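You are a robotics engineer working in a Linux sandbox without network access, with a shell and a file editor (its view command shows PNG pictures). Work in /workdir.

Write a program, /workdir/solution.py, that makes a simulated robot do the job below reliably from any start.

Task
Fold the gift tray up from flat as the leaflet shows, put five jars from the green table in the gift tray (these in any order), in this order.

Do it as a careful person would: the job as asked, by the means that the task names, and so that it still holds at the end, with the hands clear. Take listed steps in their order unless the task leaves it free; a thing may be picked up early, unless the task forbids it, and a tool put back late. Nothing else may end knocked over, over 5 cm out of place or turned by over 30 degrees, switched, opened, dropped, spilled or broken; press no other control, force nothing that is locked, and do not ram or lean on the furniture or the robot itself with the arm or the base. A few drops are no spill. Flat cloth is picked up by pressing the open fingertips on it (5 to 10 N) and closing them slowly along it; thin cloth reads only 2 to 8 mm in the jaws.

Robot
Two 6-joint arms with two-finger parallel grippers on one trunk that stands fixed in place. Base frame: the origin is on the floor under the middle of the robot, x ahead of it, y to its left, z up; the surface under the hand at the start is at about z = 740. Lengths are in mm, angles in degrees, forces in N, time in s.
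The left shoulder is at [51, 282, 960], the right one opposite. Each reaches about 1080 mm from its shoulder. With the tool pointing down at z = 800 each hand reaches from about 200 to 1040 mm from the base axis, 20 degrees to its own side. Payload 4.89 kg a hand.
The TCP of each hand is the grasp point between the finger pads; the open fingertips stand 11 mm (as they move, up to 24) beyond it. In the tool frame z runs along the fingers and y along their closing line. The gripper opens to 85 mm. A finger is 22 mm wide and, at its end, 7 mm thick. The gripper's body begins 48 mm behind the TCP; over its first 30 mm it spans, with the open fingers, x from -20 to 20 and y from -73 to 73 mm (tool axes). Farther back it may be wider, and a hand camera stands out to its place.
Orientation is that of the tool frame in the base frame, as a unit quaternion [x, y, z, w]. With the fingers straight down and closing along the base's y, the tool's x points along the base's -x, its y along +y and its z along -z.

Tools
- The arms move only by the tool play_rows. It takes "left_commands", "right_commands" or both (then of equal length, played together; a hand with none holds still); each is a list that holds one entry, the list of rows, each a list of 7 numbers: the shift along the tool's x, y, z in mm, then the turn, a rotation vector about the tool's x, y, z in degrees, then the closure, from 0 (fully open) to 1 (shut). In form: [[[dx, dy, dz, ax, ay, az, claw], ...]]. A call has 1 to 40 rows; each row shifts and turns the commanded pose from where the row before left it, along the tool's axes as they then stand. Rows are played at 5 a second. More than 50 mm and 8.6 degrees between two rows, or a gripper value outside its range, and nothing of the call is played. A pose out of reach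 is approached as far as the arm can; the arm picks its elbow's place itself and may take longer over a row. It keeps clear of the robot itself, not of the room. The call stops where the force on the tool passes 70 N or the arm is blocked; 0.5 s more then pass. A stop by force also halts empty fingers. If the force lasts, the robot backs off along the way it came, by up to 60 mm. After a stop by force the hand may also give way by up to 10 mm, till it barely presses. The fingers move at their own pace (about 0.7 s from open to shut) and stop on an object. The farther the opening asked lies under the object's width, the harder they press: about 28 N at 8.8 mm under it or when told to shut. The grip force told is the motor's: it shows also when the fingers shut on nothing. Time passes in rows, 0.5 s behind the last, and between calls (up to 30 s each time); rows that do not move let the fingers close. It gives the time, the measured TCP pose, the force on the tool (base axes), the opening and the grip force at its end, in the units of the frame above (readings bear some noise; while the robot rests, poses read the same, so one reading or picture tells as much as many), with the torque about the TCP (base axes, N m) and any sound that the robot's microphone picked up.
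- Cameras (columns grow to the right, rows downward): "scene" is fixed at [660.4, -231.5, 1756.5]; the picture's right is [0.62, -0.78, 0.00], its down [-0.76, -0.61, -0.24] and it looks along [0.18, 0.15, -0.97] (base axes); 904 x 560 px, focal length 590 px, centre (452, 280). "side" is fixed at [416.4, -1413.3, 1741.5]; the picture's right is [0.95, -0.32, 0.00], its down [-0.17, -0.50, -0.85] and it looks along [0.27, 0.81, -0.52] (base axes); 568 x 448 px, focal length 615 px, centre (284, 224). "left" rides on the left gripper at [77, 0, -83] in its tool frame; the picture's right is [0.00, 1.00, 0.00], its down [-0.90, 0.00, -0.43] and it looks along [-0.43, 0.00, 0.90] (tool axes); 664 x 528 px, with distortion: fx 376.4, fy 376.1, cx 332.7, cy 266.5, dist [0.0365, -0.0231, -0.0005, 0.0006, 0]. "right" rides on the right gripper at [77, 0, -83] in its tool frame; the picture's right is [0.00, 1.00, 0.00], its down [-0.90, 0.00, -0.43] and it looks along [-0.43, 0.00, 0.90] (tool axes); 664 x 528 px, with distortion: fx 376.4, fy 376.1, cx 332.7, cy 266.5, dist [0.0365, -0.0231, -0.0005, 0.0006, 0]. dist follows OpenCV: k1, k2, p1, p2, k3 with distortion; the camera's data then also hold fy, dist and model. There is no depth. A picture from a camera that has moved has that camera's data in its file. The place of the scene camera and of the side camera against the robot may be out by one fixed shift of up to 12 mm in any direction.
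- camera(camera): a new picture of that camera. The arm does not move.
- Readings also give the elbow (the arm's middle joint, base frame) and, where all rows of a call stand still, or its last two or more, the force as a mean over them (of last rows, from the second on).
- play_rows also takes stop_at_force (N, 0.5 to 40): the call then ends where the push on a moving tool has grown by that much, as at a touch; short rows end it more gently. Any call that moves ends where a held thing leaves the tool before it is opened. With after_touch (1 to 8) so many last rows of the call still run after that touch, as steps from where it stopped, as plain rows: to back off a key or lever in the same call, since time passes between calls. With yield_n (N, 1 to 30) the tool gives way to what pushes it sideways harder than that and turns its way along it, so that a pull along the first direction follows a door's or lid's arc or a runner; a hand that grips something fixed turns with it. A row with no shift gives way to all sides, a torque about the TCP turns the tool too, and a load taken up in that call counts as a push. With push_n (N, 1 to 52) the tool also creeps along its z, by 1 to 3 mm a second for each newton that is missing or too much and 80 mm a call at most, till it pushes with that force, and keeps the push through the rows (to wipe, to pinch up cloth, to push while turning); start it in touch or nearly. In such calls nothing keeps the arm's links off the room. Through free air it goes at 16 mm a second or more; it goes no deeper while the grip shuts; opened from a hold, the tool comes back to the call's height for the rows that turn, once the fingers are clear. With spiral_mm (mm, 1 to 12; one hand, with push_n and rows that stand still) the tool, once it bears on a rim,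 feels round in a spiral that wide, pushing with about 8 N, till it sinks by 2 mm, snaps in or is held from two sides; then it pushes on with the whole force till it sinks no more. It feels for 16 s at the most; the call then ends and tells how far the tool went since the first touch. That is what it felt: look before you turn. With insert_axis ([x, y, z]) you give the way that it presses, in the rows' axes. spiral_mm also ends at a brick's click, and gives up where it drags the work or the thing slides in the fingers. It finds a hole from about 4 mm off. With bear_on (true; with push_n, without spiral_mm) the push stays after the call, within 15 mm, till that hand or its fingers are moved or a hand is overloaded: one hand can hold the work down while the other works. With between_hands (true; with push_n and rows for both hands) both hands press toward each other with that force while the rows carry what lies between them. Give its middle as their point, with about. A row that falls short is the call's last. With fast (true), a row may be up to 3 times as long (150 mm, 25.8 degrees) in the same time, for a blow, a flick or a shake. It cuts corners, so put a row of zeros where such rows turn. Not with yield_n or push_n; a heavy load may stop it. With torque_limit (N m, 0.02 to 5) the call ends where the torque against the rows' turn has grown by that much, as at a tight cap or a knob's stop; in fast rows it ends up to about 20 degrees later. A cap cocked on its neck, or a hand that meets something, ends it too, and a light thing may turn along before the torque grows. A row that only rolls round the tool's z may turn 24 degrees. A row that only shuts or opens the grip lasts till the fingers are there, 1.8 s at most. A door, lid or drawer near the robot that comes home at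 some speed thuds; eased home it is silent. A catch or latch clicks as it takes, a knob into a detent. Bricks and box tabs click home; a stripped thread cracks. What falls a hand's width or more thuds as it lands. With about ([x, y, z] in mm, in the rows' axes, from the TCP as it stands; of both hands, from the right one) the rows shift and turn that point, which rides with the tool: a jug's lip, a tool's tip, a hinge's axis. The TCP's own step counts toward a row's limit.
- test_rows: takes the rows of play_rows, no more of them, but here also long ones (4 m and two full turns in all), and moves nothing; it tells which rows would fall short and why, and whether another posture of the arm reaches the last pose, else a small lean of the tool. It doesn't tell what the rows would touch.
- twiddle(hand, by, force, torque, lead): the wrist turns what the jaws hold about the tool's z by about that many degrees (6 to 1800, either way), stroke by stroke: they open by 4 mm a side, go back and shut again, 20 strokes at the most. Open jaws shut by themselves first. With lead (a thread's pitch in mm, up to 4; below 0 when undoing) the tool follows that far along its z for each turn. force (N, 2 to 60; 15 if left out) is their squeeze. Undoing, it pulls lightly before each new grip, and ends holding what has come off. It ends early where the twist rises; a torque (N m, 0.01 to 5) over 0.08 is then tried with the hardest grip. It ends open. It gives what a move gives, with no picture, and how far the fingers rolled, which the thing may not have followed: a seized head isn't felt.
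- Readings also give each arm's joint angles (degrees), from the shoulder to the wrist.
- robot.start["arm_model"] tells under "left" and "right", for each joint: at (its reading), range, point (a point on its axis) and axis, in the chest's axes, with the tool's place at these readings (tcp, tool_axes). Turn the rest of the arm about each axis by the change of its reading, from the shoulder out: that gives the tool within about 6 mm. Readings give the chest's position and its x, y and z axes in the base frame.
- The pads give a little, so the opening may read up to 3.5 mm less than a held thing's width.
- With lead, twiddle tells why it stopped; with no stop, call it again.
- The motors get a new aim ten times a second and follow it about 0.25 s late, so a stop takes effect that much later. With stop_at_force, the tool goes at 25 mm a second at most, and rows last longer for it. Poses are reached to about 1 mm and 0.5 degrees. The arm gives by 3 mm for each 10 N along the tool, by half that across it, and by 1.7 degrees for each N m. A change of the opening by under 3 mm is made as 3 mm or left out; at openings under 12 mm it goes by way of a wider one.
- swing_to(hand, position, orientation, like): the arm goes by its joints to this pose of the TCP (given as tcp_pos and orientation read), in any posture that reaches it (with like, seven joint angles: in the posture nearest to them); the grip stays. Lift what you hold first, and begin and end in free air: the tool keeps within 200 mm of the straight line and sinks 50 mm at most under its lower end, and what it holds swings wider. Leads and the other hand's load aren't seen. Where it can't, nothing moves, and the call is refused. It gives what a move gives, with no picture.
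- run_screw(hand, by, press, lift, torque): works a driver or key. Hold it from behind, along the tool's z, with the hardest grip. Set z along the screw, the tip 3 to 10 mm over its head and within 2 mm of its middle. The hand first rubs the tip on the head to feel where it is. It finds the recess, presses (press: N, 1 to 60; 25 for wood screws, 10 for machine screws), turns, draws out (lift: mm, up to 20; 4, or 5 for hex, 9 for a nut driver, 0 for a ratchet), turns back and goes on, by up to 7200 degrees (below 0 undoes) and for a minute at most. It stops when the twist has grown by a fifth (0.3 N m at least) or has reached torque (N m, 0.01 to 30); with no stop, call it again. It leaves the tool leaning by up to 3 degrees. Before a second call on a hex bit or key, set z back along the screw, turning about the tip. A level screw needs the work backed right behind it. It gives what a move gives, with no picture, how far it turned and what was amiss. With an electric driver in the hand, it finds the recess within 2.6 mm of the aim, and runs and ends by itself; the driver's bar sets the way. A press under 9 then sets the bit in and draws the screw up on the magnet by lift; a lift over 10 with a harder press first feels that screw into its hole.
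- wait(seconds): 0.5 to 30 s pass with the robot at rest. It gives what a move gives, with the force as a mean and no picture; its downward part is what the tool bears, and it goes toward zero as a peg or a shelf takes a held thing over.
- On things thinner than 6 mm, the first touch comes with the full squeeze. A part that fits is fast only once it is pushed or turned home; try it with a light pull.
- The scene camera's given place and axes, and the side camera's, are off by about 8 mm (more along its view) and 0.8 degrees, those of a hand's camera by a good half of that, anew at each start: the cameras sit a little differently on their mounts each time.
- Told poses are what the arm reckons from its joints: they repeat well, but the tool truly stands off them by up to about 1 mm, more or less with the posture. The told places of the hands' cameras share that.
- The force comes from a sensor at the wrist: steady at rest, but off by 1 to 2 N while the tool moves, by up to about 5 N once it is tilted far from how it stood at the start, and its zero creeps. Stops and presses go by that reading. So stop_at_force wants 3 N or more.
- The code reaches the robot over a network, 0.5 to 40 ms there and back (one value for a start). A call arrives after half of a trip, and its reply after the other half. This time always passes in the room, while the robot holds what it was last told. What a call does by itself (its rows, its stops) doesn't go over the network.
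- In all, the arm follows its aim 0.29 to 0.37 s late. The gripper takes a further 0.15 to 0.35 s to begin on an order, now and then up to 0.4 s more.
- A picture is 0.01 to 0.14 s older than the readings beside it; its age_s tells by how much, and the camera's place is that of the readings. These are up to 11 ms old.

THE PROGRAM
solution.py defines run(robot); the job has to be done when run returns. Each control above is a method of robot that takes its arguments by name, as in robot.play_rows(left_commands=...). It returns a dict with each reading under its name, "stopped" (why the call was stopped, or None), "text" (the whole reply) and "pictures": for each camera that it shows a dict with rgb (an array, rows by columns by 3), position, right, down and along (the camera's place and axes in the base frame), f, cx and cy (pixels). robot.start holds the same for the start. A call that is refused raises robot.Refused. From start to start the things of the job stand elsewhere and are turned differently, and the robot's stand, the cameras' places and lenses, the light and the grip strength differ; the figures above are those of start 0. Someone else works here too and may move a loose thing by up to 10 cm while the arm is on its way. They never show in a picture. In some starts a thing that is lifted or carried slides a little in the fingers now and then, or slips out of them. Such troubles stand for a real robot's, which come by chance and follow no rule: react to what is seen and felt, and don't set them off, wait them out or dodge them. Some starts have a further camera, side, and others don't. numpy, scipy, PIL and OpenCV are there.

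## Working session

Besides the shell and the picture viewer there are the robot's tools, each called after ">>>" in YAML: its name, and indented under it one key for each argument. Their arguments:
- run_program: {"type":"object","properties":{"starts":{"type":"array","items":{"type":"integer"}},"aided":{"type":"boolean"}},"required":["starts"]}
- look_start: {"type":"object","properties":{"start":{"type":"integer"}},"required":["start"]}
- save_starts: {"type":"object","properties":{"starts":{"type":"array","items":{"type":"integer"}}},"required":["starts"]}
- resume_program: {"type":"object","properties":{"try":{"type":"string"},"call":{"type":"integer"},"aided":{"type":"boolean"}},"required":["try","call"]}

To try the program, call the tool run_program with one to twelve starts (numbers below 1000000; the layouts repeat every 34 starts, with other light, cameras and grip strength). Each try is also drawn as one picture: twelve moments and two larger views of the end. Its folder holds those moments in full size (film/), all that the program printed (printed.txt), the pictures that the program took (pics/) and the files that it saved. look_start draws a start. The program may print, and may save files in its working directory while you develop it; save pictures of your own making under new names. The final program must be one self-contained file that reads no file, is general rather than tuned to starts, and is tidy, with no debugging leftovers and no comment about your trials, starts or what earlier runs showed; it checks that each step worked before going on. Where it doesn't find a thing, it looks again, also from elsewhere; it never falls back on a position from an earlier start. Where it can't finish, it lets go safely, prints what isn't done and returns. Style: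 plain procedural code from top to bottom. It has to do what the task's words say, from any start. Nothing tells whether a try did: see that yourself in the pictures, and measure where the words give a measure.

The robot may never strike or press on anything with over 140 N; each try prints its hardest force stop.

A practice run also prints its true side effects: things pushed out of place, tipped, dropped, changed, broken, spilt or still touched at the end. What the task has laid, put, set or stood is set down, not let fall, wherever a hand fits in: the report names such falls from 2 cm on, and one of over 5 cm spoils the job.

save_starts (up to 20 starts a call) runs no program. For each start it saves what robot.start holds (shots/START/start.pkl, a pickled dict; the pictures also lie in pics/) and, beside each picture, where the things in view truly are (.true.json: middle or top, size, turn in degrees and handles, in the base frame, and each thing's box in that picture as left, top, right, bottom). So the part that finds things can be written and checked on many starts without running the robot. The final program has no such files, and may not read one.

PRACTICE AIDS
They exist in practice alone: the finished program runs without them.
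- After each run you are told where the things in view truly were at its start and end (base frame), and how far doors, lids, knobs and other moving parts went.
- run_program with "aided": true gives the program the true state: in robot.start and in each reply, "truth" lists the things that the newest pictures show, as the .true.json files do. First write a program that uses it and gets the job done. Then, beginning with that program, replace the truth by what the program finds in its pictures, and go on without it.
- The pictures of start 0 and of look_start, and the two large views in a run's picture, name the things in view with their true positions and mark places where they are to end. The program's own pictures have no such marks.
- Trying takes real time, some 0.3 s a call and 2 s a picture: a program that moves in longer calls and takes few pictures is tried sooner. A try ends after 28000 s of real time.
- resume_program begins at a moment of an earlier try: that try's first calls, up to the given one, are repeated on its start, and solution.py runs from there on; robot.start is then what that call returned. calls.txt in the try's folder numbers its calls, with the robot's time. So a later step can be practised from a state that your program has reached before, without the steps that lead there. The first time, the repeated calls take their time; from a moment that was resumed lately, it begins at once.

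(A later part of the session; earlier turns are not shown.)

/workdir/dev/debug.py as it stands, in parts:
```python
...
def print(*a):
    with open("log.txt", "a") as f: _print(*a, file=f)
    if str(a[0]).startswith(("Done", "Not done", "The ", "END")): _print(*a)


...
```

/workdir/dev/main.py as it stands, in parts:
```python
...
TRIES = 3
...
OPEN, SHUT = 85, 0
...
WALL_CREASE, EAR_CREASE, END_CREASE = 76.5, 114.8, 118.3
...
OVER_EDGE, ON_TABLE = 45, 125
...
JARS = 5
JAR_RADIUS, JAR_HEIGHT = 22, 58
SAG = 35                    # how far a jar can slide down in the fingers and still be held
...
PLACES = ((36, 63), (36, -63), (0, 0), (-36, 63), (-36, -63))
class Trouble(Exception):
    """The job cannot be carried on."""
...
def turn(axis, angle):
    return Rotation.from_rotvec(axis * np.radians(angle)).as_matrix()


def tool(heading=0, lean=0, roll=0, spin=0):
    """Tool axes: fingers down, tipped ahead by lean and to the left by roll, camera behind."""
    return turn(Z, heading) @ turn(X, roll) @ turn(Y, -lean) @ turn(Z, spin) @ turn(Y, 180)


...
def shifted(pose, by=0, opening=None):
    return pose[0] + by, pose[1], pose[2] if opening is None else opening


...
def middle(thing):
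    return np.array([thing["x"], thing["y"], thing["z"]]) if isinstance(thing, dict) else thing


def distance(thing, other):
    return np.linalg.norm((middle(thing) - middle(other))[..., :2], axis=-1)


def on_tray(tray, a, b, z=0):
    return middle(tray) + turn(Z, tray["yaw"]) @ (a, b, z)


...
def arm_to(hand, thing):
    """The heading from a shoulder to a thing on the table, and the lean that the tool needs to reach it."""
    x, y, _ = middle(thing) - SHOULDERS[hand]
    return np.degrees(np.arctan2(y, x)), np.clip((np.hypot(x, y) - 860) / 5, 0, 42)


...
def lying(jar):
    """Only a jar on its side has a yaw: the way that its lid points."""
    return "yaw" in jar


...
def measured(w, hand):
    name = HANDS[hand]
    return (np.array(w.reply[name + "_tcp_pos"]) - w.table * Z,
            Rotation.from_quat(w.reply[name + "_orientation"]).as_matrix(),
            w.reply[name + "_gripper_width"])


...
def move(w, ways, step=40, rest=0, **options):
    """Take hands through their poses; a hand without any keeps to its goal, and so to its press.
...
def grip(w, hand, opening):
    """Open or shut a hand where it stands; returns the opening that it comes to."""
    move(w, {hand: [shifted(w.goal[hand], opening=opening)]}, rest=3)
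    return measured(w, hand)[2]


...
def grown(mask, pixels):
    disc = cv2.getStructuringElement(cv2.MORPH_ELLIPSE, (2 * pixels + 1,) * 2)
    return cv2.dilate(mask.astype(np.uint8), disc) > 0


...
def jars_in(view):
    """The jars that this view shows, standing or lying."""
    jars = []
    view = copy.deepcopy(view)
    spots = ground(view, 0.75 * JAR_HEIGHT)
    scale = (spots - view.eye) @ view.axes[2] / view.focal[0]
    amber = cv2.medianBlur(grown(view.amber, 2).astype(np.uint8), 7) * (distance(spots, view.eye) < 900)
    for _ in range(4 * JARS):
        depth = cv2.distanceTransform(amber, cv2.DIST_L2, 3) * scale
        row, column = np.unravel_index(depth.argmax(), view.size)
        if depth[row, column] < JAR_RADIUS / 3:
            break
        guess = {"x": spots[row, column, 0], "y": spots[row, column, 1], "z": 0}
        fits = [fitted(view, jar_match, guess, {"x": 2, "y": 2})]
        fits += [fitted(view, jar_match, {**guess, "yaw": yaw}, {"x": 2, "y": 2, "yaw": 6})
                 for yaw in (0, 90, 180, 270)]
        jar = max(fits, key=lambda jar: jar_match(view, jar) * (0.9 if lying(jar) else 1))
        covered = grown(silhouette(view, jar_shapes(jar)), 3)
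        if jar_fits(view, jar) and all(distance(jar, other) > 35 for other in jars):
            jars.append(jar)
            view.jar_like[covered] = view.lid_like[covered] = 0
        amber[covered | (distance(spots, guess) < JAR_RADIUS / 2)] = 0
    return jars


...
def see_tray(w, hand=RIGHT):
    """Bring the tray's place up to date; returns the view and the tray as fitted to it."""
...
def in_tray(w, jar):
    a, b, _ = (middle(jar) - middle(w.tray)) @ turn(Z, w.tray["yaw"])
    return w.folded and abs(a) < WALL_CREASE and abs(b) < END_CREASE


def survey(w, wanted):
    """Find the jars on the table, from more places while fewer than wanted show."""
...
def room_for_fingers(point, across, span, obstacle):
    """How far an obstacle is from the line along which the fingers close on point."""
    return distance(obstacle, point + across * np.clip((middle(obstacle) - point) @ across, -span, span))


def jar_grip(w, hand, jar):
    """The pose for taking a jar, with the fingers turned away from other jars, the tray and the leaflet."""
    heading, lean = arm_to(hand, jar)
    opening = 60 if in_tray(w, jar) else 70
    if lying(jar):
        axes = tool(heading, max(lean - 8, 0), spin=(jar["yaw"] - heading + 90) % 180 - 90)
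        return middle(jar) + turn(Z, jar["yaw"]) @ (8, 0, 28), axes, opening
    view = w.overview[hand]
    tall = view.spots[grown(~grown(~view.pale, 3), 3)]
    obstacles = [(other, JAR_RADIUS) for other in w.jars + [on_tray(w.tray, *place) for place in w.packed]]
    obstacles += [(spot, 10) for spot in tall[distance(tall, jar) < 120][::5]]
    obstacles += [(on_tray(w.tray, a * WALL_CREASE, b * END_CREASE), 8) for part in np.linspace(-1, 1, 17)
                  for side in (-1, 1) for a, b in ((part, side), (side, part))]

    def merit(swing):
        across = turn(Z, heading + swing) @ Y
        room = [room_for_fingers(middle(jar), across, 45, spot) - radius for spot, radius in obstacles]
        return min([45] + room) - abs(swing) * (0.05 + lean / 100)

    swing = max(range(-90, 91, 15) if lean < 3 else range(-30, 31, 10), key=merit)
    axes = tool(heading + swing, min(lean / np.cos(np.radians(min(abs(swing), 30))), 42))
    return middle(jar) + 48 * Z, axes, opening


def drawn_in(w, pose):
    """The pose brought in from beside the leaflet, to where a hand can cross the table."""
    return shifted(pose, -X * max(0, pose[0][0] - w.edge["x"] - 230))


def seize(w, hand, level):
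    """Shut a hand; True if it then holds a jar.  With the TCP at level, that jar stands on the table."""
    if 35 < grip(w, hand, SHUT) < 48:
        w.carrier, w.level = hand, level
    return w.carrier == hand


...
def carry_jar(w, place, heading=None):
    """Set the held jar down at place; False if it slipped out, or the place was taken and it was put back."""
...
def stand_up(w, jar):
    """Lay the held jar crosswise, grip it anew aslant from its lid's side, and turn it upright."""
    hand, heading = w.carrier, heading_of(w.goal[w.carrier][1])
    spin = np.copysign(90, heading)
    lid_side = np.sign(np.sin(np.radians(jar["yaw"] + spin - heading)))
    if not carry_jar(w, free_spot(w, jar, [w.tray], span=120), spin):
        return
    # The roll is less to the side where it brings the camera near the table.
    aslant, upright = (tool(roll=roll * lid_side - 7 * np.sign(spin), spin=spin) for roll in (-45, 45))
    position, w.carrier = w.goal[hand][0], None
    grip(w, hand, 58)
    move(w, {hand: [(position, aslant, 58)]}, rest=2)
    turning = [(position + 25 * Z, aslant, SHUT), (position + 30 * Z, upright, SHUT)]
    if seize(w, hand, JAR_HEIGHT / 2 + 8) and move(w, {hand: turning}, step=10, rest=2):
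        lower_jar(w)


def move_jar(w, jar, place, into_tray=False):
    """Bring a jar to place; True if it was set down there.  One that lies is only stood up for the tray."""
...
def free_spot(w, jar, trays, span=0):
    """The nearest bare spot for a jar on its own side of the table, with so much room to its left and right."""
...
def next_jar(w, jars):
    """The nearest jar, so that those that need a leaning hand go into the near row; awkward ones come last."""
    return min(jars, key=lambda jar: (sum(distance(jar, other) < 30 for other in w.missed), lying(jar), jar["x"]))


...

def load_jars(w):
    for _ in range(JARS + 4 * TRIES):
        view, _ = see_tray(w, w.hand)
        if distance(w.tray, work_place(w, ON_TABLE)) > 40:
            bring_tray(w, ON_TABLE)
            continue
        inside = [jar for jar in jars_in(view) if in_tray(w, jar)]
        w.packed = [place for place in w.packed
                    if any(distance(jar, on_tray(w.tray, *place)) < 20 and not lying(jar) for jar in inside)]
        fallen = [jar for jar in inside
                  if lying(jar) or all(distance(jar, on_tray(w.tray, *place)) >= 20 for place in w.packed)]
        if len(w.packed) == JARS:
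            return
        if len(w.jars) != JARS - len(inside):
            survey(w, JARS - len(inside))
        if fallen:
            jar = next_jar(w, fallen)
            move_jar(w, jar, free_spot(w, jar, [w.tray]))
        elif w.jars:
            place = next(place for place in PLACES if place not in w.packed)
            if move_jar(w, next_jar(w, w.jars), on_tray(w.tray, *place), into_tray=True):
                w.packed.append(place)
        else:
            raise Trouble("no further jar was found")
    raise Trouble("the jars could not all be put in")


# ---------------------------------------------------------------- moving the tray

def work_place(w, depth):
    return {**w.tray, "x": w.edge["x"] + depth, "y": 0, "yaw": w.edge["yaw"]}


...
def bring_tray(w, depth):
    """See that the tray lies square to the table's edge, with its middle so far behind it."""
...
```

View /workdir/v/a.png

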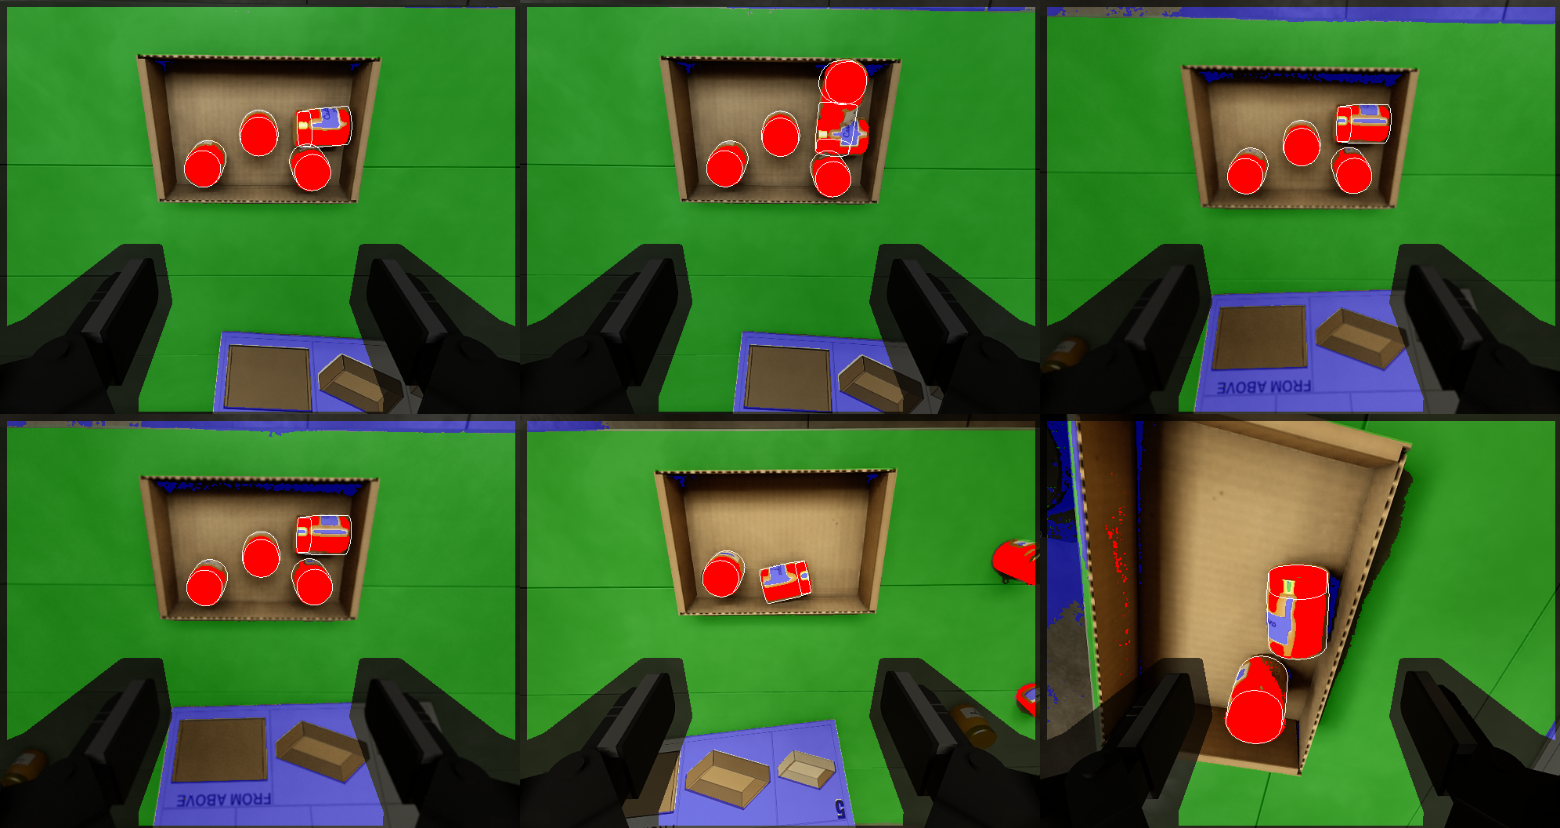

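```bash
cd /workdir && python3 - <<'EOF'
s=open('dev/main.py').read()
def rep(a,b):
    global s
    assert s.count(a)==1,(a,s.count(a))
    s=s.replace(a,b)
rep("view.jar_like[covered] = view.lid_like[covered] = 0","view.amber[covered] = view.jar_like[covered] = view.lid_like[covered] = 0")
old=s[s.index("def jar_grip(w, hand, jar):"):s.index("def drawn_in(w, pose):")]
rep(old,'''def jar_grip(w, hand, jar):
    """The pose for taking a jar, with the fingers turned away from other jars, the tray and the leaflet."""
    def room(heading):
        across = turn(Z, heading) @ Y
        return min([45] + [room_for_fingers(middle(jar), across, 45, spot) - size for spot, size in obstacles])

    heading, lean = arm_to(hand, jar)
    opening = 60 if in_tray(w, jar) else 70
    obstacles = [(other, JAR_RADIUS) for other in w.jars + [on_tray(w.tray, *place) for place in w.packed]]
    obstacles += [(on_tray(w.tray, a * WALL_CREASE, b * END_CREASE), 8) for part in np.linspace(-1, 1, 17)
                  for side in (-1, 1) for a, b in ((part, side), (side, part))]
    if lying(jar):
        by_ends = room(jar["yaw"]) < min(0, room(jar["yaw"] + 90))
        swing, offset, opening = (90, 0, 76) if by_ends else (0, 8, opening)
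        axes = tool(heading, max(lean - 8, 0), spin=(jar["yaw"] + swing - heading + 90) % 180 - 90)
        return middle(jar) + turn(Z, jar["yaw"]) @ (offset, 0, 28), axes, opening
    view = w.overview[hand]
    tall = view.spots[grown(~grown(~view.pale, 3), 3)]
    obstacles += [(spot, 10) for spot in tall[distance(tall, jar) < 120][::5]]
    swing = max(range(-90, 91, 15) if lean < 3 else range(-30, 31, 10),
                key=lambda swing: room(heading + swing) - abs(swing) * (0.05 + lean / 100))
    axes = tool(heading + swing, min(lean / np.cos(np.radians(min(abs(swing), 30))), 42))
    return middle(jar) + 48 * Z, axes, opening


''')
rep("if 35 < grip(w, hand, SHUT) < 48:","if 35 < grip(w, hand, SHUT) < JAR_HEIGHT + 4:")
rep('''    if not carry_jar(w, free_spot(w, jar, [w.tray], span=120), spin):
        return
''','''    by_ends = measured(w, hand)[2] > 2 * JAR_RADIUS + 6
    if not carry_jar(w, free_spot(w, jar, [w.tray], span=120), spin) or by_ends:
        return
''')
old=s[s.index("def load_jars(w):"):s.index("# ---------------------------------------------------------------- moving the tray")]
rep(old,'''def load_jars(w):
    """Fill the places one by one.  A jar that fell into the tray is taken out again, after those beside it."""
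    for _ in range(JARS + 6 * TRIES):
        view, _ = see_tray(w, w.hand)
        if distance(w.tray, work_place(w, ON_TABLE)) > 40:
            bring_tray(w, ON_TABLE)
            continue
        inside = [jar for jar in jars_in(view) if in_tray(w, jar)]
        settled = [jar for jar in inside if all(distance(jar, other) > 85 for other in inside if lying(other))]
        w.packed = [place for place in w.packed if any(stands_at(w, jar, place) for jar in settled)]
        if len(w.packed) == JARS:
            return
        w.jars = [jar for jar in w.jars if not in_tray(w, jar)]
        if len(w.jars) != JARS - len(inside):
            survey(w, JARS - len(inside))
        astray = [jar for jar in inside if not any(stands_at(w, jar, place) for place in w.packed)]
        w.jars += astray
        if astray:
            jar = next_jar(w, astray)
            move_jar(w, jar, free_spot(w, jar, [w.tray]))
        elif w.jars:
            place = next(place for place in PLACES if place not in w.packed)
            if move_jar(w, next_jar(w, w.jars), on_tray(w.tray, *place), into_tray=True):
                w.packed.append(place)
        else:
            raise Trouble("no further jar was found")
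    raise Trouble("the jars could not all be put in")


''')
rep('''def load_jars(w):''','''def stands_at(w, jar, place):
    return distance(jar, on_tray(w.tray, *place)) < 20 and not lying(jar)


def load_jars(w):''')
open('dev/main.py','w').write(s)
EOF
grep -n "calibrate\|find_edge\|drag" runs/031_start57/log.txt runs/031_start61/log.txt runs/031_start66/log.txt | cut -c1-200; sed -n '333,338p' runs/031_start57/calls.txt;  awk 'length>112' dev/main.py | wc -l
```

```text
runs/031_start57/log.txt:1:[0-3 7s] find_edge 569 -0.2
runs/031_start57/log.txt:10:[30-37 84s] drag table 741.2
runs/031_start57/log.txt:12:[42-48 106s] drag table 740.9
runs/031_start57/log.txt:14:[51-57 125s] drag table 740.0
runs/031_start57/log.txt:16:[60-67 149s] calibrate {1: array([-1.5,  2.3,  1.9])}
runs/031_start57/log.txt:17:[67-74 168s] calibrate {1: array([-1.5,  2.3,  1.9]), -1: array([ 3.7,  0.1, -3.9])}
runs/031_start61/log.txt:1:[0-3 6s] find_edge 560 0.0
runs/031_start61/log.txt:4:[8-15 36s] drag table 740.4
runs/031_start61/log.txt:7:[21-27 61s] drag table 741.3
runs/031_start61/log.txt:9:[30-36 80s] drag table 740.8
runs/031_start61/log.txt:11:[39-46 104s] calibrate {1: array([-3.4,  6.3,  0.6])}
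runs/031_start61/log.txt:12:[46-53 123s] calibrate {1: array([-3.4,  6.3,  0.6]), -1: array([-5.6, -5.3, -0.4])}
runs/031_start61/log.txt:14:[55-61 137s] drag table 742.2
runs/031_start66/log.txt:1:[0-3 7s] find_edge 567 -0.3
runs/031_start66/log.txt:4:[10-16 36s] drag table 740.4
runs/031_start66/log.txt:6:[19-25 54s] drag table 741.1
runs/031_start66/log.txt:8:[28-35 78s] calibrate {1: array([-2.1,  2.3,  4.6])}
runs/031_start66/log.txt:9:[35-42 96s] calibrate {1: array([-2.1,  2.3,  4.6]), -1: array([1.4, 0.9, 1.1])}
333 829.5 s play_rows
334 831.0 s play_rows
335 832.6 s play_rows
336 834.9 s play_rows
337 834.9 s camera
338 841.1 s play_rows
9
```

```bash
cd /workdir && cat > dev/e12.py <<'EOF'


# fault injection: let a tilted jar fall into the tray, so that it topples
_carry = carry_jar
_F = {"n": 0}


def carry_jar(w, place, heading=None):
    if heading is not None and w.folded and in_tray(w, place):
        if "rng" not in _F:
            _F["rng"] = np.random.default_rng(int(abs(w.robot.start["left_tcp_pos"][0]) * 10))
            _F["at"] = _F["rng"].integers(0, 4)
        _F["n"] += 1
        if _F["n"] == _F["at"] + 1:
            hand, rng = w.carrier, _F["rng"]
            start = shifted(w.goal[hand], (JAR_HEIGHT + SAG + 2) * Z)
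            spot = np.array(place[:2]) * [1, 0.6] + [0, 0] + rng.uniform(-10, 10, 2)
            above = np.array([*spot, start[0][2]]), tool(rng.uniform(-40, 40), lean=15) @ np.eye(3), SHUT
            there = np.array([*spot, 105]), tool(rng.uniform(-60, 60), lean=40), SHUT
            move(w, {hand: [start]}, step=15); move(w, {hand: [drawn_in(w, start), above, there]}, step=25, rest=2)
            w.carrier = None
            grip(w, hand, 54)
            print("INJECT", _F["at"], there[0])
            return False
    return _carry(w, place, heading)
EOF
./mk e12
```

```text
(no output)
```

>>> run_program:
  starts: [68,69,70,71,72,73,74,75]
  aided: true

```text
start 68: the program ran to its end; ended at 1224 s after 516 calls; force stops 0; side effects: gift jar was dropped, not set down; jar was let fall 7 cm into its place; picture: runs/033_start68/film.png
truly, at the start (base frame, mm): gift tray middle [799.0, -82.0, 741.0], turned 82.0 degrees; jar middle [902.0, 212.0, 769.0], turned -91.0 degrees; gift tray inside top [795.0, -82.0, 743.0], turned 82.0 degrees; jar middle [990.0, 223.0, 769.0], turned -79.0 degrees; jar middle [930.0, -351.0, 769.0], turned -53.0 degrees; jar middle [778.0, 236.0, 769.0], turned -83.0 degrees; jar middle [810.0, -387.0, 769.0], turned -70.0 degrees; gift tray right back ear middle [720.0, 80.0, 741.0], turned to 0.0 degrees (shut 90.0, open 0.0); gift tray right inner wall middle [829.0, 120.0, 741.0], turned to 0.0 degrees (shut 90.0, open 0.0); gift tray right wall top middle [825.0, 91.0, 741.0], turned to 0.0 degrees (shut 90.0, open 0.0); gift tray right outer wall middle [820.0, 61.0, 741.0], turned to 0.0 degrees (shut 90.0, open 0.0); gift tray back wall middle [697.0, -67.0, 741.0], turned to 0.0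 degrees (shut 90.0, open 0.0); gift tray right front ear middle [922.0, 51.0, 741.0], turned to 0.0 degrees (shut 90.0, open 0.0)
truly, at the end (base frame, mm): gift tray middle [734.0, -1.0, 741.0], turned -90.0 degrees; jar middle [838.0, 300.0, 769.0], turned -74.0 degrees; gift tray inside top [738.0, -1.0, 743.0], turned -90.0 degrees; jar middle [770.0, -64.0, 772.0], turned -79.0 degrees; jar middle [739.0, 300.0, 769.0], turned -79.0 degrees; jar middle [698.0, 24.0, 764.0], turned -38.0 degrees; jar middle [990.0, 223.0, 769.0], turned -79.0 degrees; gift tray right wall top middle [733.0, -116.0, 795.0], turned to 87.7 degrees (shut 90.0, open 0.0); gift tray left wall top middle [735.0, 114.0, 795.0], turned to 88.3 degrees (shut 90.0, open 0.0); gift tray right front ear middle [691.0, -116.0, 767.0], turned to 89.6 degrees (shut 90.0, open 0.0); gift tray left front ear middle [693.0, 114.0, 767.0], turned to 89.6 degrees (shut 90.0, open 0.0); gift tray right outer wall middle [733.0, -120.0, 768.0], turned to 89.5 degrees (shut 90.0, open 0.0); gift tray left outer wall middle [735.0, 117.0, 768.0], turned to 89.5 degrees (shut 90.0, open 0.0); gift tray right inner wall middle [733.0, -113.0, 769.0], turned to 91.6 degrees (shut 90.0, open 0.0); gift tray left inner wall middle [735.0, 110.0, 769.0], turned to 90.9 degrees (shut 90.0, open 0.0)
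truly, parts that move: gift tray right back ear turns from 90 (shut) to 0 (open) degrees: 0 at the start, -30.1 to 151.5 on the way, 89.6 at the end; gift tray right inner wall turns from 90 (shut) to 0 (open) degrees: 0 at the start, 0 to 109.3 on the way, 91.6 at the end; gift tray right wall top turns from 90 (shut) to 0 (open) degrees: 0 at the start, 0 to 99.7 on the way, 87.7 at the end; gift tray right outer wall turns from 90 (shut) to 0 (open) degrees: 0 at the start, -0.1 to 90.5 on the way, 89.5 at the end; gift tray back wall turns from 90 (shut) to 0 (open) degrees: 0 at the start, 0 to 147.7 on the way, 89.4 at the end; gift tray right front ear turns from 90 (shut) to 0 (open) degrees: 0 at the start, -30.8 to 158 on the way, 89.6 at the end; gift tray left back ear turns from 90 (shut) to 0 (open) degrees: 0 at the start, -30.1 to 153.1 on the way, 89.6 at the end; gift tray front wall turns from 90 (shut) to 0 (open) degrees: 0 at the start, 0 to 147.9 on the way, 90.3 at the end
Not done: the tray is folded and holds 1 of the 5 jars (the jars could not all be put in).
END bw=89 fw=90 lbe=90 lfe=90 liw=91 low=90 lwt=88 rbe=90 rfe=90 riw=92 row=90 rwt=88

start 69: the program ran to its end; ended at 1020 s after 417 calls; force stops 0; side effects: none; picture: runs/033_start69/film.png
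truly, at the start (base frame, mm): gift tray middle [717.0, -38.0, 741.0], turned -81.0 degrees; jar middle [925.0, 205.0, 769.0], turned -54.0 degrees; gift tray inside top [721.0, -37.0, 743.0], turned -81.0 degrees; jar middle [745.0, -457.0, 769.0], turned -81.0 degrees; jar middle [709.0, 311.0, 769.0], turned -87.0 degrees; jar middle [893.0, -359.0, 769.0], turned -98.0 degrees; jar middle [775.0, 222.0, 769.0], turned -98.0 degrees; gift tray left inner wall middle [684.0, 164.0, 741.0], turned to 0.0 degrees (shut 90.0, open 0.0); gift tray left front ear middle [592.0, 93.0, 741.0], turned to 0.0 degrees (shut 90.0, open 0.0); gift tray left wall top middle [689.0, 135.0, 741.0], turned to 0.0 degrees (shut 90.0, open 0.0); gift tray left outer wall middle [693.0, 105.0, 741.0], turned to 0.0 degrees (shut 90.0, open 0.0); gift tray right front ear middle [640.0, -201.0, 741.0], turned to 0.0 degrees (shut 90.0, open 0.0); gift tray left back ear middle [793.0, 126.0, 741.0], turned to 0.0 degrees (shut 90.0, open 0.0); gift tray front wall middle [615.0, -54.0, 741.0], turned to 0.0 degrees (shut 90.0, open 0.0); gift tray right outer wall middle [740.0, -181.0, 741.0], turned to 0.0 degrees (shut 90.0, open 0.0); gift tray right wall top middle [745.0, -210.0, 741.0], turned to 0.0 degrees (shut 90.0, open 0.0)
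truly, at the end (base frame, mm): gift tray middle [687.0, 0.0, 741.0], turned 90.0 degrees; jar middle [723.0, 63.0, 772.0], turned -94.0 degrees; gift tray inside top [683.0, 0.0, 743.0], turned 90.0 degrees; jar middle [720.0, -62.0, 772.0], turned -97.0 degrees; jar middle [650.0, -63.0, 772.0], turned 154.0 degrees; jar middle [685.0, -1.0, 772.0], turned -102.0 degrees; jar middle [648.0, 63.0, 772.0], turned -40.0 degrees; gift tray right wall top middle [687.0, 115.0, 795.0], turned to 88.0 degrees (shut 90.0, open 0.0); gift tray left wall top middle [686.0, -116.0, 795.0], turned to 89.3 degrees (shut 90.0, open 0.0); gift tray right back ear middle [645.0, 115.0, 767.0], turned to 89.6 degrees (shut 90.0, open 0.0); gift tray left back ear middle [644.0, -115.0, 767.0], turned to 89.6 degrees (shut 90.0, open 0.0); gift tray right outer wall middle [687.0, 118.0, 768.0], turned to 89.5 degrees (shut 90.0, open 0.0); gift tray left outer wall middle [686.0, -119.0, 768.0], turned to 89.5 degrees (shut 90.0, open 0.0); gift tray right inner wall middle [687.0, 111.0, 769.0], turned to 91.2 degrees (shut 90.0, open 0.0); gift tray left inner wall middle [686.0, -112.0, 768.0], turned to 89.9 degrees (shut 90.0, open 0.0); gift tray right front ear middle [730.0, 115.0, 767.0], turned to 89.6 degrees (shut 90.0, open 0.0)
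truly, parts that move: gift tray left inner wall turns from 90 (shut) to 0 (open) degrees: 0 at the start, 0 to 109.5 on the way, 89.9 at the end; gift tray left front ear turns from 90 (shut) to 0 (open) degrees: 0 at the start, -28.1 to 151.8 on the way, 89.6 at the end; gift tray left wall top turns from 90 (shut) to 0 (open) degrees: 0 at the start, 0 to 99.6 on the way, 89.3 at the end; gift tray left outer wall turns from 90 (shut) to 0 (open) degrees: 0 at the start, -0.1 to 90.5 on the way, 89.5 at the end; gift tray right front ear turns from 90 (shut) to 0 (open) degrees: 0 at the start, -28.1 to 153.5 on the way, 89.6 at the end; gift tray left back ear turns from 90 (shut) to 0 (open) degrees: 0 at the start, -29.1 to 154.8 on the way, 89.6 at the end; gift tray front wall turns from 90 (shut) to 0 (open) degrees: 0 at the start, 0 to 147.1 on the way, 89.4 at the end; gift tray right outer wall turns from 90 (shut) to 0 (open) degrees: 0 at the start, 0 to 93.5 on the way, 89.5 at the end
Done: the tray is folded and holds the five jars.
END bw=90 fw=89 lbe=90 lfe=90 liw=90 low=90 lwt=89 rbe=90 rfe=90 riw=91 row=90 rwt=88

start 70: the program ran to its end; ended at 1118 s after 447 calls; force stops 0; side effects: none; picture: runs/033_start70/film.png
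truly, at the start (base frame, mm): gift tray middle [858.0, -1.0, 741.0], turned -74.0 degrees; jar middle [914.0, 347.0, 769.0], turned -94.0 degrees; gift tray inside top [862.0, 0.0, 743.0], turned -74.0 degrees; jar middle [782.0, -364.0, 769.0], turned -91.0 degrees; jar middle [861.0, 263.0, 769.0], turned -79.0 degrees; jar middle [909.0, -381.0, 769.0], turned -107.0 degrees; jar middle [750.0, 268.0, 769.0], turned -78.0 degrees; gift tray right front ear middle [802.0, -173.0, 741.0], turned to 0.0 degrees (shut 90.0, open 0.0); gift tray left front ear middle [719.0, 114.0, 741.0], turned to 0.0 degrees (shut 90.0, open 0.0); gift tray left inner wall middle [801.0, 195.0, 741.0], turned to 0.0 degrees (shut 90.0, open 0.0); gift tray left wall top middle [809.0, 167.0, 741.0], turned to 0.0 degrees (shut 90.0, open 0.0); gift tray left outer wall middle [818.0, 138.0, 741.0], turned to 0.0 degrees (shut 90.0, open 0.0); gift tray right inner wall middle [915.0, -197.0, 741.0], turned to 0.0 degrees (shut 90.0, open 0.0); gift tray right wall top middle [907.0, -169.0, 741.0], turned to 0.0 degrees (shut 90.0, open 0.0); gift tray right outer wall middle [898.0, -140.0, 741.0], turned to 0.0 degrees (shut 90.0, open 0.0); gift tray front wall middle [759.0, -30.0, 741.0], turned to 0.0 degrees (shut 90.0, open 0.0)
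truly, at the end (base frame, mm): gift tray middle [686.0, -1.0, 741.0], turned 91.0 degrees; jar middle [722.0, 62.0, 772.0], turned -22.0 degrees; gift tray inside top [682.0, -2.0, 743.0], turned 91.0 degrees; jar middle [723.0, -62.0, 772.0], turned -78.0 degrees; jar middle [649.0, -64.0, 772.0], turned 8.0 degrees; jar middle [685.0, -2.0, 772.0], turned -109.0 degrees; jar middle [649.0, 63.0, 772.0], turned -88.0 degrees; gift tray left wall top middle [687.0, -117.0, 794.0], turned to 90.7 degrees (shut 90.0, open 0.0); gift tray right wall top middle [684.0, 114.0, 795.0], turned to 87.8 degrees (shut 90.0, open 0.0); gift tray left back ear middle [645.0, -117.0, 767.0], turned to 89.6 degrees (shut 90.0, open 0.0); gift tray right back ear middle [642.0, 113.0, 767.0], turned to 89.6 degrees (shut 90.0, open 0.0); gift tray left outer wall middle [687.0, -120.0, 768.0], turned to 89.5 degrees (shut 90.0, open 0.0); gift tray right outer wall middle [684.0, 117.0, 768.0], turned to 89.5 degrees (shut 90.0, open 0.0); gift tray left inner wall middle [687.0, -113.0, 768.0], turned to 88.5 degrees (shut 90.0, open 0.0); gift tray right inner wall middle [684.0, 110.0, 769.0], turned to 91.4 degrees (shut 90.0, open 0.0); gift tray right front ear middle [726.0, 114.0, 767.0], turned to 89.6 degrees (shut 90.0, open 0.0)
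truly, parts that move: gift tray right front ear turns from 90 (shut) to 0 (open) degrees: 0 at the start, -30.2 to 153 on the way, 89.6 at the end; gift tray left front ear turns from 90 (shut) to 0 (open) degrees: 0 at the start, -30.2 to 155.1 on the way, 89.6 at the end; gift tray left inner wall turns from 90 (shut) to 0 (open) degrees: 0 at the start, 0 to 109.5 on the way, 88.5 at the end; gift tray left wall top turns from 90 (shut) to 0 (open) degrees: 0 at the start, 0 to 99.7 on the way, 90.7 at the end; gift tray left outer wall turns from 90 (shut) to 0 (open) degrees: 0 at the start, 0 to 91.9 on the way, 89.5 at the end; gift tray right inner wall turns from 90 (shut) to 0 (open) degrees: 0 at the start, 0 to 109.2 on the way, 91.4 at the end; gift tray right wall top turns from 90 (shut) to 0 (open) degrees: 0 at the start, 0 to 99.1 on the way, 87.8 at the end; gift tray right outer wall turns from 90 (shut) to 0 (open) degrees: 0 at the start, 0 to 93.5 on the way, 89.5 at the end
Done: the tray is folded and holds the five jars.
END bw=90 fw=89 lbe=90 lfe=90 liw=88 low=90 lwt=91 rbe=90 rfe=90 riw=91 row=90 rwt=88

start 71: the program ran to its end; ended at 1228 s after 524 calls; force stops 0; side effects: jar was let fall 5 cm into its place; picture: runs/033_start71/film.png
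truly, at the start (base frame, mm): gift tray middle [779.0, -20.0, 741.0], turned 84.0 degrees; jar middle [758.0, -326.0, 769.0], turned -52.0 degrees; gift tray inside top [775.0, -19.0, 743.0], turned 84.0 degrees; jar middle [706.0, 253.0, 769.0], turned -126.0 degrees; jar middle [811.0, 303.0, 769.0], turned -141.0 degrees; jar middle [994.0, 248.0, 769.0], turned -54.0 degrees; jar middle [834.0, -370.0, 769.0], turned -72.0 degrees; gift tray left back ear middle [661.0, -157.0, 741.0], turned to 0.0 degrees (shut 90.0, open 0.0); gift tray left inner wall middle [757.0, -223.0, 741.0], turned to 0.0 degrees (shut 90.0, open 0.0); gift tray left wall top middle [760.0, -193.0, 741.0], turned to 0.0 degrees (shut 90.0, open 0.0); gift tray left outer wall middle [763.0, -164.0, 741.0], turned to 0.0 degrees (shut 90.0, open 0.0); gift tray back wall middle [676.0, -8.0, 741.0], turned to 0.0 degrees (shut 90.0, open 0.0); gift tray right back ear middle [694.0, 140.0, 741.0], turned to 0.0 degrees (shut 90.0, open 0.0); gift tray right inner wall middle [801.0, 183.0, 741.0], turned to 0.0 degrees (shut 90.0, open 0.0); gift tray right wall top middle [798.0, 154.0, 741.0], turned to 0.0 degrees (shut 90.0, open 0.0); gift tray left front ear middle [864.0, -179.0, 741.0], turned to 0.0 degrees (shut 90.0, open 0.0)
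truly, at the end (base frame, mm): gift tray middle [684.0, 0.0, 741.0], turned -90.0 degrees; jar middle [725.0, 358.0, 761.0], turned -80.0 degrees; gift tray inside top [688.0, 0.0, 743.0], turned -90.0 degrees; jar middle [788.0, 443.0, 769.0], turned -61.0 degrees; jar middle [719.0, -64.0, 772.0], turned -132.0 degrees; jar middle [670.0, 443.0, 769.0], turned -77.0 degrees; jar middle [652.0, 54.0, 764.0], turned -146.0 degrees; gift tray right wall top middle [684.0, -115.0, 795.0], turned to 90.2 degrees (shut 90.0, open 0.0); gift tray left wall top middle [683.0, 116.0, 794.0], turned to 92.6 degrees (shut 90.0, open 0.0); gift tray right front ear middle [642.0, -115.0, 767.0], turned to 89.6 degrees (shut 90.0, open 0.0); gift tray left front ear middle [640.0, 115.0, 767.0], turned to 89.6 degrees (shut 90.0, open 0.0); gift tray right outer wall middle [685.0, -118.0, 768.0], turned to 89.5 degrees (shut 90.0, open 0.0); gift tray left outer wall middle [683.0, 119.0, 768.0], turned to 89.5 degrees (shut 90.0, open 0.0); gift tray right inner wall middle [684.0, -111.0, 768.0], turned to 89.0 degrees (shut 90.0, open 0.0); gift tray left inner wall middle [683.0, 112.0, 768.0], turned to 86.6 degrees (shut 90.0, open 0.0); gift tray right back ear middle [727.0, -114.0, 767.0], turned to 89.6 degrees (shut 90.0, open 0.0)
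truly, parts that move: gift tray left back ear turns from 90 (shut) to 0 (open) degrees: 0 at the start, -29 to 154.8 on the way, 89.6 at the end; gift tray left inner wall turns from 90 (shut) to 0 (open) degrees: 0 at the start, -0.1 to 108.4 on the way, 86.6 at the end; gift tray left wall top turns from 90 (shut) to 0 (open) degrees: 0 at the start, 0 to 99.3 on the way, 92.6 at the end; gift tray left outer wall turns from 90 (shut) to 0 (open) degrees: 0 at the start, 0 to 93.4 on the way, 89.5 at the end; gift tray back wall turns from 90 (shut) to 0 (open) degrees: 0 at the start, 0 to 147.4 on the way, 89.4 at the end; gift tray right back ear turns from 90 (shut) to 0 (open) degrees: 0 at the start, -29 to 153.6 on the way, 89.6 at the end; gift tray right inner wall turns from 90 (shut) to 0 (open) degrees: 0 at the start, 0 to 99.2 on the way, 89 at the end; gift tray right wall top turns from 90 (shut) to 0 (open) degrees: 0 at the start, 0 to 99.7 on the way, 90.2 at the end
Not done: the tray is folded and holds 1 of the 5 jars (the jars could not all be put in).
END bw=89 fw=90 lbe=90 lfe=90 liw=87 low=90 lwt=93 rbe=90 rfe=90 riw=89 row=90 rwt=90

start 72: the program ran to its end; ended at 954 s after 383 calls; force stops 0; side effects: none; picture: runs/033_start72/film.png
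truly, at the start (base frame, mm): gift tray middle [824.0, 91.0, 741.0], turned -76.0 degrees; jar middle [898.0, -210.0, 769.0], turned -116.0 degrees; gift tray inside top [827.0, 92.0, 743.0], turned -76.0 degrees; jar middle [960.0, 271.0, 769.0], turned -105.0 degrees; jar middle [841.0, 414.0, 769.0], turned -91.0 degrees; jar middle [744.0, 358.0, 769.0], turned -93.0 degrees; jar middle [789.0, -304.0, 769.0], turned -100.0 degrees; gift tray left front ear middle [688.0, 211.0, 741.0], turned to 0.0 degrees (shut 90.0, open 0.0); gift tray left inner wall middle [774.0, 289.0, 741.0], turned to 0.0 degrees (shut 90.0, open 0.0); gift tray left wall top middle [781.0, 260.0, 741.0], turned to 0.0 degrees (shut 90.0, open 0.0)
truly, at the end (base frame, mm): gift tray middle [686.0, 0.0, 741.0], turned 90.0 degrees; jar middle [719.0, 63.0, 772.0], turned -88.0 degrees; gift tray inside top [682.0, 0.0, 743.0], turned 90.0 degrees; jar middle [648.0, -63.0, 772.0], turned -24.0 degrees; jar middle [721.0, -63.0, 772.0], turned -90.0 degrees; jar middle [683.0, 0.0, 772.0], turned -130.0 degrees; jar middle [650.0, 63.0, 772.0], turned -95.0 degrees; gift tray right wall top middle [685.0, 116.0, 795.0], turned to 89.2 degrees (shut 90.0, open 0.0); gift tray left wall top middle [687.0, -115.0, 795.0], turned to 89.5 degrees (shut 90.0, open 0.0); gift tray left back ear middle [645.0, -115.0, 767.0], turned to 89.6 degrees (shut 90.0, open 0.0); gift tray right back ear middle [643.0, 115.0, 767.0], turned to 89.6 degrees (shut 90.0, open 0.0); gift tray right outer wall middle [685.0, 119.0, 768.0], turned to 89.5 degrees (shut 90.0, open 0.0); gift tray left outer wall middle [687.0, -118.0, 768.0], turned to 89.5 degrees (shut 90.0, open 0.0); gift tray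 right inner wall middle [685.0, 112.0, 769.0], turned to 90.1 degrees (shut 90.0, open 0.0); gift tray left inner wall middle [687.0, -111.0, 768.0], turned to 89.7 degrees (shut 90.0, open 0.0); gift tray right front ear middle [728.0, 116.0, 767.0], turned to 89.6 degrees (shut 90.0, open 0.0)
truly, parts that move: gift tray left front ear turns from 90 (shut) to 0 (open) degrees: 0 at the start, -31 to 155.9 on the way, 89.6 at the end; gift tray left inner wall turns from 90 (shut) to 0 (open) degrees: 0 at the start, 0 to 108.1 on the way, 89.7 at the end; gift tray left wall top turns from 90 (shut) to 0 (open) degrees: 0 at the start, 0 to 99.7 on the way, 89.5 at the end; gift tray left outer wall turns from 90 (shut) to 0 (open) degrees: 0 at the start, 0 to 91.9 on the way, 89.5 at the end; gift tray front wall turns from 90 (shut) to 0 (open) degrees: 0 at the start, 0 to 147.9 on the way, 89.3 at the end; gift tray right front ear turns from 90 (shut) to 0 (open) degrees: 0 at the start, -31 to 154.4 on the way, 89.6 at the end; gift tray right outer wall turns from 90 (shut) to 0 (open) degrees: 0 at the start, 0 to 93.4 on the way, 89.5 at the end; gift tray right wall top turns from 90 (shut) to 0 (open) degrees: 0 at the start, 0 to 96.6 on the way, 89.2 at the end
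Done: the tray is folded and holds the five jars.
END bw=90 fw=89 lbe=90 lfe=90 liw=90 low=90 lwt=90 rbe=90 rfe=90 riw=90 row=90 rwt=89

start 73: the program ran to its end; ended at 1211 s after 508 calls; force stops 0; side effects: jar was let fall 4 cm into its place; picture: runs/033_start73/film.png
truly, at the start (base frame, mm): gift tray middle [797.0, -15.0, 741.0], turned 133.0 degrees; jar middle [770.0, -235.0, 769.0], turned -60.0 degrees; gift tray inside top [794.0, -18.0, 743.0], turned 133.0 degrees; jar middle [810.0, 273.0, 769.0], turned -110.0 degrees; jar middle [767.0, -396.0, 769.0], turned -94.0 degrees; jar middle [954.0, 232.0, 769.0], turned -95.0 degrees; jar middle [961.0, 354.0, 769.0], turned -121.0 degrees; gift tray right inner wall middle [658.0, 134.0, 741.0], turned to 0.0 degrees (shut 90.0, open 0.0); gift tray right wall top middle [678.0, 113.0, 741.0], turned to 0.0 degrees (shut 90.0, open 0.0); gift tray right front ear middle [770.0, 163.0, 741.0], turned to 0.0 degrees (shut 90.0, open 0.0); gift tray right outer wall middle [699.0, 91.0, 741.0], turned to 0.0 degrees (shut 90.0, open 0.0); gift tray right back ear middle [621.0, 25.0, 741.0], turned to 0.0 degrees (shut 90.0, open 0.0); gift tray back wall middle [721.0, -86.0, 741.0], turned to 0.0 degrees (shut 90.0, open 0.0); gift tray left back ear middle [824.0, -194.0, 741.0], turned to 0.0 degrees (shut 90.0, open 0.0); gift tray front wall middle [873.0, 55.0, 741.0], turned to 0.0 degrees (shut 90.0, open 0.0); gift tray left outer wall middle [896.0, -122.0, 741.0], turned to 0.0 degrees (shut 90.0, open 0.0)
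truly, at the end (base frame, mm): gift tray middle [676.0, 7.0, 741.0], turned -87.0 degrees; jar middle [733.0, 303.0, 769.0], turned -64.0 degrees; gift tray inside top [680.0, 7.0, 743.0], turned -87.0 degrees; jar middle [717.0, -57.0, 772.0], turned -94.0 degrees; jar middle [675.0, -2.0, 772.0], turned -96.0 degrees; jar middle [633.0, 75.0, 764.0], turned -144.0 degrees; jar middle [961.0, 354.0, 769.0], turned -121.0 degrees; gift tray left wall top middle [670.0, 122.0, 795.0], turned to 86.4 degrees (shut 90.0, open 0.0); gift tray right wall top middle [682.0, -108.0, 795.0], turned to 87.2 degrees (shut 90.0, open 0.0); gift tray left outer wall middle [670.0, 125.0, 768.0], turned to 89.5 degrees (shut 90.0, open 0.0); gift tray left front ear middle [628.0, 119.0, 767.0], turned to 89.6 degrees (shut 90.0, open 0.0); gift tray left inner wall middle [670.0, 118.0, 769.0], turned to 92.8 degrees (shut 90.0, open 0.0); gift tray right front ear middle [640.0, -111.0, 767.0], turned to 89.6 degrees (shut 90.0, open 0.0); gift tray left back ear middle [712.0, 124.0, 767.0], turned to 89.6 degrees (shut 90.0, open 0.0); gift tray right outer wall middle [682.0, -112.0, 768.0], turned to 89.5 degrees (shut 90.0, open 0.0); gift tray right inner wall middle [682.0, -105.0, 769.0], turned to 92.0 degrees (shut 90.0, open 0.0)
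truly, parts that move: gift tray right inner wall turns from 90 (shut) to 0 (open) degrees: 0 at the start, 0 to 109.1 on the way, 92 at the end; gift tray right wall top turns from 90 (shut) to 0 (open) degrees: 0 at the start, -0.1 to 99.7 on the way, 87.2 at the end; gift tray right front ear turns from 90 (shut) to 0 (open) degrees: 0 at the start, -28.6 to 157 on the way, 89.6 at the end; gift tray right outer wall turns from 90 (shut) to 0 (open) degrees: 0 at the start, 0 to 90.5 on the way, 89.5 at the end; gift tray right back ear turns from 90 (shut) to 0 (open) degrees: 0 at the start, -28.5 to 151.8 on the way, 89.6 at the end; gift tray back wall turns from 90 (shut) to 0 (open) degrees: 0 at the start, 0 to 147.2 on the way, 89.4 at the end; gift tray left back ear turns from 90 (shut) to 0 (open) degrees: 0 at the start, -28.5 to 156 on the way, 89.6 at the end; gift tray front wall turns from 90 (shut) to 0 (open) degrees: 0 at the start, 0 to 147.2 on the way, 89.4 at the end
Not done: the tray is folded and holds 2 of the 5 jars (the jars could not all be put in).
END bw=89 fw=89 lbe=90 lfe=90 liw=93 low=90 lwt=86 rbe=90 rfe=90 riw=92 row=90 rwt=87

start 74: the program ran to its end; ended at 1248 s after 520 calls; force stops 0; side effects: none; picture: runs/033_start74/film.png
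truly, at the start (base frame, mm): gift tray middle [764.0, -17.0, 741.0], turned -67.0 degrees; jar middle [807.0, 307.0, 769.0], turned -134.0 degrees; gift tray inside top [767.0, -15.0, 743.0], turned -67.0 degrees; jar middle [877.0, -294.0, 769.0], turned -62.0 degrees; jar middle [973.0, -389.0, 769.0], turned -35.0 degrees; jar middle [989.0, 277.0, 769.0], turned -57.0 degrees; jar middle [782.0, 387.0, 769.0], turned -69.0 degrees; gift tray left inner wall middle [686.0, 172.0, 741.0], turned to 0.0 degrees (shut 90.0, open 0.0); gift tray left front ear middle [613.0, 82.0, 741.0], turned to 0.0 degrees (shut 90.0, open 0.0); gift tray left wall top middle [697.0, 145.0, 741.0], turned to 0.0 degrees (shut 90.0, open 0.0); gift tray left outer wall middle [708.0, 117.0, 741.0], turned to 0.0 degrees (shut 90.0, open 0.0); gift tray left back ear middle [801.0, 160.0, 741.0], turned to 0.0 degrees (shut 90.0, open 0.0); gift tray front wall middle [668.0, -56.0, 741.0], turned to 0.0 degrees (shut 90.0, open 0.0)
truly, at the end (base frame, mm): gift tray middle [688.0, -2.0, 741.0], turned 90.0 degrees; jar middle [723.0, 63.0, 772.0], turned -20.0 degrees; gift tray inside top [684.0, -2.0, 743.0], turned 90.0 degrees; jar middle [727.0, -62.0, 772.0], turned -134.0 degrees; jar middle [653.0, -63.0, 772.0], turned -48.0 degrees; jar middle [692.0, 0.0, 772.0], turned -35.0 degrees; jar middle [650.0, 62.0, 772.0], turned -47.0 degrees; gift tray left wall top middle [689.0, -117.0, 795.0], turned to 90.3 degrees (shut 90.0, open 0.0); gift tray right wall top middle [688.0, 113.0, 795.0], turned to 89.4 degrees (shut 90.0, open 0.0); gift tray left back ear middle [647.0, -117.0, 767.0], turned to 89.6 degrees (shut 90.0, open 0.0); gift tray right back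 ear middle [646.0, 113.0, 767.0], turned to 89.6 degrees (shut 90.0, open 0.0); gift tray left outer wall middle [689.0, -120.0, 768.0], turned to 89.5 degrees (shut 90.0, open 0.0); gift tray right outer wall middle [688.0, 117.0, 768.0], turned to 89.5 degrees (shut 90.0, open 0.0); gift tray left inner wall middle [689.0, -113.0, 768.0], turned to 88.9 degrees (shut 90.0, open 0.0); gift tray right inner wall middle [688.0, 110.0, 768.0], turned to 89.9 degrees (shut 90.0, open 0.0); gift tray right front ear middle [730.0, 114.0, 767.0], turned to 89.6 degrees (shut 90.0, open 0.0)
truly, parts that move: gift tray left inner wall turns from 90 (shut) to 0 (open) degrees: 0 at the start, 0 to 109.2 on the way, 88.9 at the end; gift tray left front ear turns from 90 (shut) to 0 (open) degrees: 0 at the start, -32 to 156.4 on the way, 89.6 at the end; gift tray left wall top turns from 90 (shut) to 0 (open) degrees: 0 at the start, 0 to 99.6 on the way, 90.3 at the end; gift tray left outer wall turns from 90 (shut) to 0 (open) degrees: 0 at the start, -0.1 to 92 on the way, 89.5 at the end; gift tray left back ear turns from 90 (shut) to 0 (open) degrees: 0 at the start, -29.9 to 153.8 on the way, 89.6 at the end; gift tray front wall turns from 90 (shut) to 0 (open) degrees: 0 at the start, 0 to 148.1 on the way, 89.4 at the end; gift tray back wall turns from 90 (shut) to 0 (open) degrees: 0 at the start, 0 to 147.6 on the way, 90.4 at the end; gift tray right outer wall turns from 90 (shut) to 0 (open) degrees: 0 at the start, 0 to 93.2 on the way, 89.5 at the end
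Not done: the tray is folded and holds 5 of the 5 jars (the jars could not all be put in).
END bw=90 fw=89 lbe=90 lfe=90 liw=89 low=90 lwt=90 rbe=90 rfe=90 riw=90 row=90 rwt=89

start 75: the program ran to its end; ended at 1124 s after 467 calls; force stops 0; side effects: none; picture: runs/033_start75/film.png
truly, at the start (base frame, mm): gift tray middle [826.0, 88.0, 741.0], turned -96.0 degrees; jar middle [1056.0, -302.0, 769.0], turned -96.0 degrees; gift tray inside top [830.0, 88.0, 743.0], turned -96.0 degrees; jar middle [825.0, -226.0, 769.0], turned -86.0 degrees; jar middle [855.0, 341.0, 769.0], turned -111.0 degrees; jar middle [982.0, 458.0, 769.0], turned -97.0 degrees; jar middle [997.0, 251.0, 769.0], turned -121.0 degrees; gift tray right front ear middle [710.0, -50.0, 741.0], turned to 0.0 degrees (shut 90.0, open 0.0); gift tray right inner wall middle [806.0, -115.0, 741.0], turned to 0.0 degrees (shut 90.0, open 0.0); gift tray right wall top middle [809.0, -86.0, 741.0], turned to 0.0 degrees (shut 90.0, open 0.0); gift tray right outer wall middle [812.0, -56.0, 741.0], turned to 0.0 degrees (shut 90.0, open 0.0); gift tray front wall middle [723.0, 99.0, 741.0], turned to 0.0 degrees (shut 90.0, open 0.0)
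truly, at the end (base frame, mm): gift tray middle [745.0, -1.0, 741.0], turned 89.0 degrees; jar middle [784.0, -64.0, 772.0], turned -107.0 degrees; gift tray inside top [741.0, -1.0, 743.0], turned 89.0 degrees; jar middle [782.0, 62.0, 772.0], turned -156.0 degrees; jar middle [710.0, -63.0, 772.0], turned 93.0 degrees; jar middle [746.0, -2.0, 772.0], turned -100.0 degrees; jar middle [708.0, 63.0, 772.0], turned -111.0 degrees; gift tray left wall top middle [744.0, -116.0, 795.0], turned to 89.9 degrees (shut 90.0, open 0.0); gift tray right wall top middle [747.0, 114.0, 795.0], turned to 88.3 degrees (shut 90.0, open 0.0); gift tray left back ear middle [702.0, -116.0, 767.0], turned to 89.6 degrees (shut 90.0, open 0.0); gift tray right back ear middle [705.0, 115.0, 767.0], turned to 89.6 degrees (shut 90.0, open 0.0); gift tray left outer wall middle [744.0, -120.0, 768.0], turned to 89.5 degrees (shut 90.0, open 0.0); gift tray right outer wall middle [747.0, 118.0, 768.0], turned to 89.5 degrees (shut 90.0, open 0.0); gift tray left inner wall middle [744.0, -112.0, 768.0], turned to 89.4 degrees (shut 90.0, open 0.0); gift tray right inner wall middle [747.0, 110.0, 769.0], turned to 90.9 degrees (shut 90.0, open 0.0)
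truly, parts that move: gift tray right front ear turns from 90 (shut) to 0 (open) degrees: 0 at the start, -29.9 to 155.2 on the way, 89.6 at the end; gift tray right inner wall turns from 90 (shut) to 0 (open) degrees: 0 at the start, 0 to 109.2 on the way, 90.9 at the end; gift tray right wall top turns from 90 (shut) to 0 (open) degrees: 0 at the start, 0 to 99.4 on the way, 88.3 at the end; gift tray right outer wall turns from 90 (shut) to 0 (open) degrees: 0 at the start, 0 to 93.7 on the way, 89.5 at the end; gift tray front wall turns from 90 (shut) to 0 (open) degrees: 0 at the start, 0 to 147.6 on the way, 89.4 at the end; gift tray left front ear turns from 90 (shut) to 0 (open) degrees: 0 at the start, -29.9 to 151.6 on the way, 89.6 at the end; gift tray right back ear turns from 90 (shut) to 0 (open) degrees: 0 at the start, -29.1 to 154.5 on the way, 89.6 at the end; gift tray back wall turns from 90 (shut) to 0 (open) degrees: 0 at the start, 0 to 147.4 on the way, 90.4 at the end
Done: the tray is folded and holds the five jars.
END bw=90 fw=89 lbe=90 lfe=90 liw=89 low=90 lwt=90 rbe=90 rfe=90 riw=91 row=90 rwt=88
```

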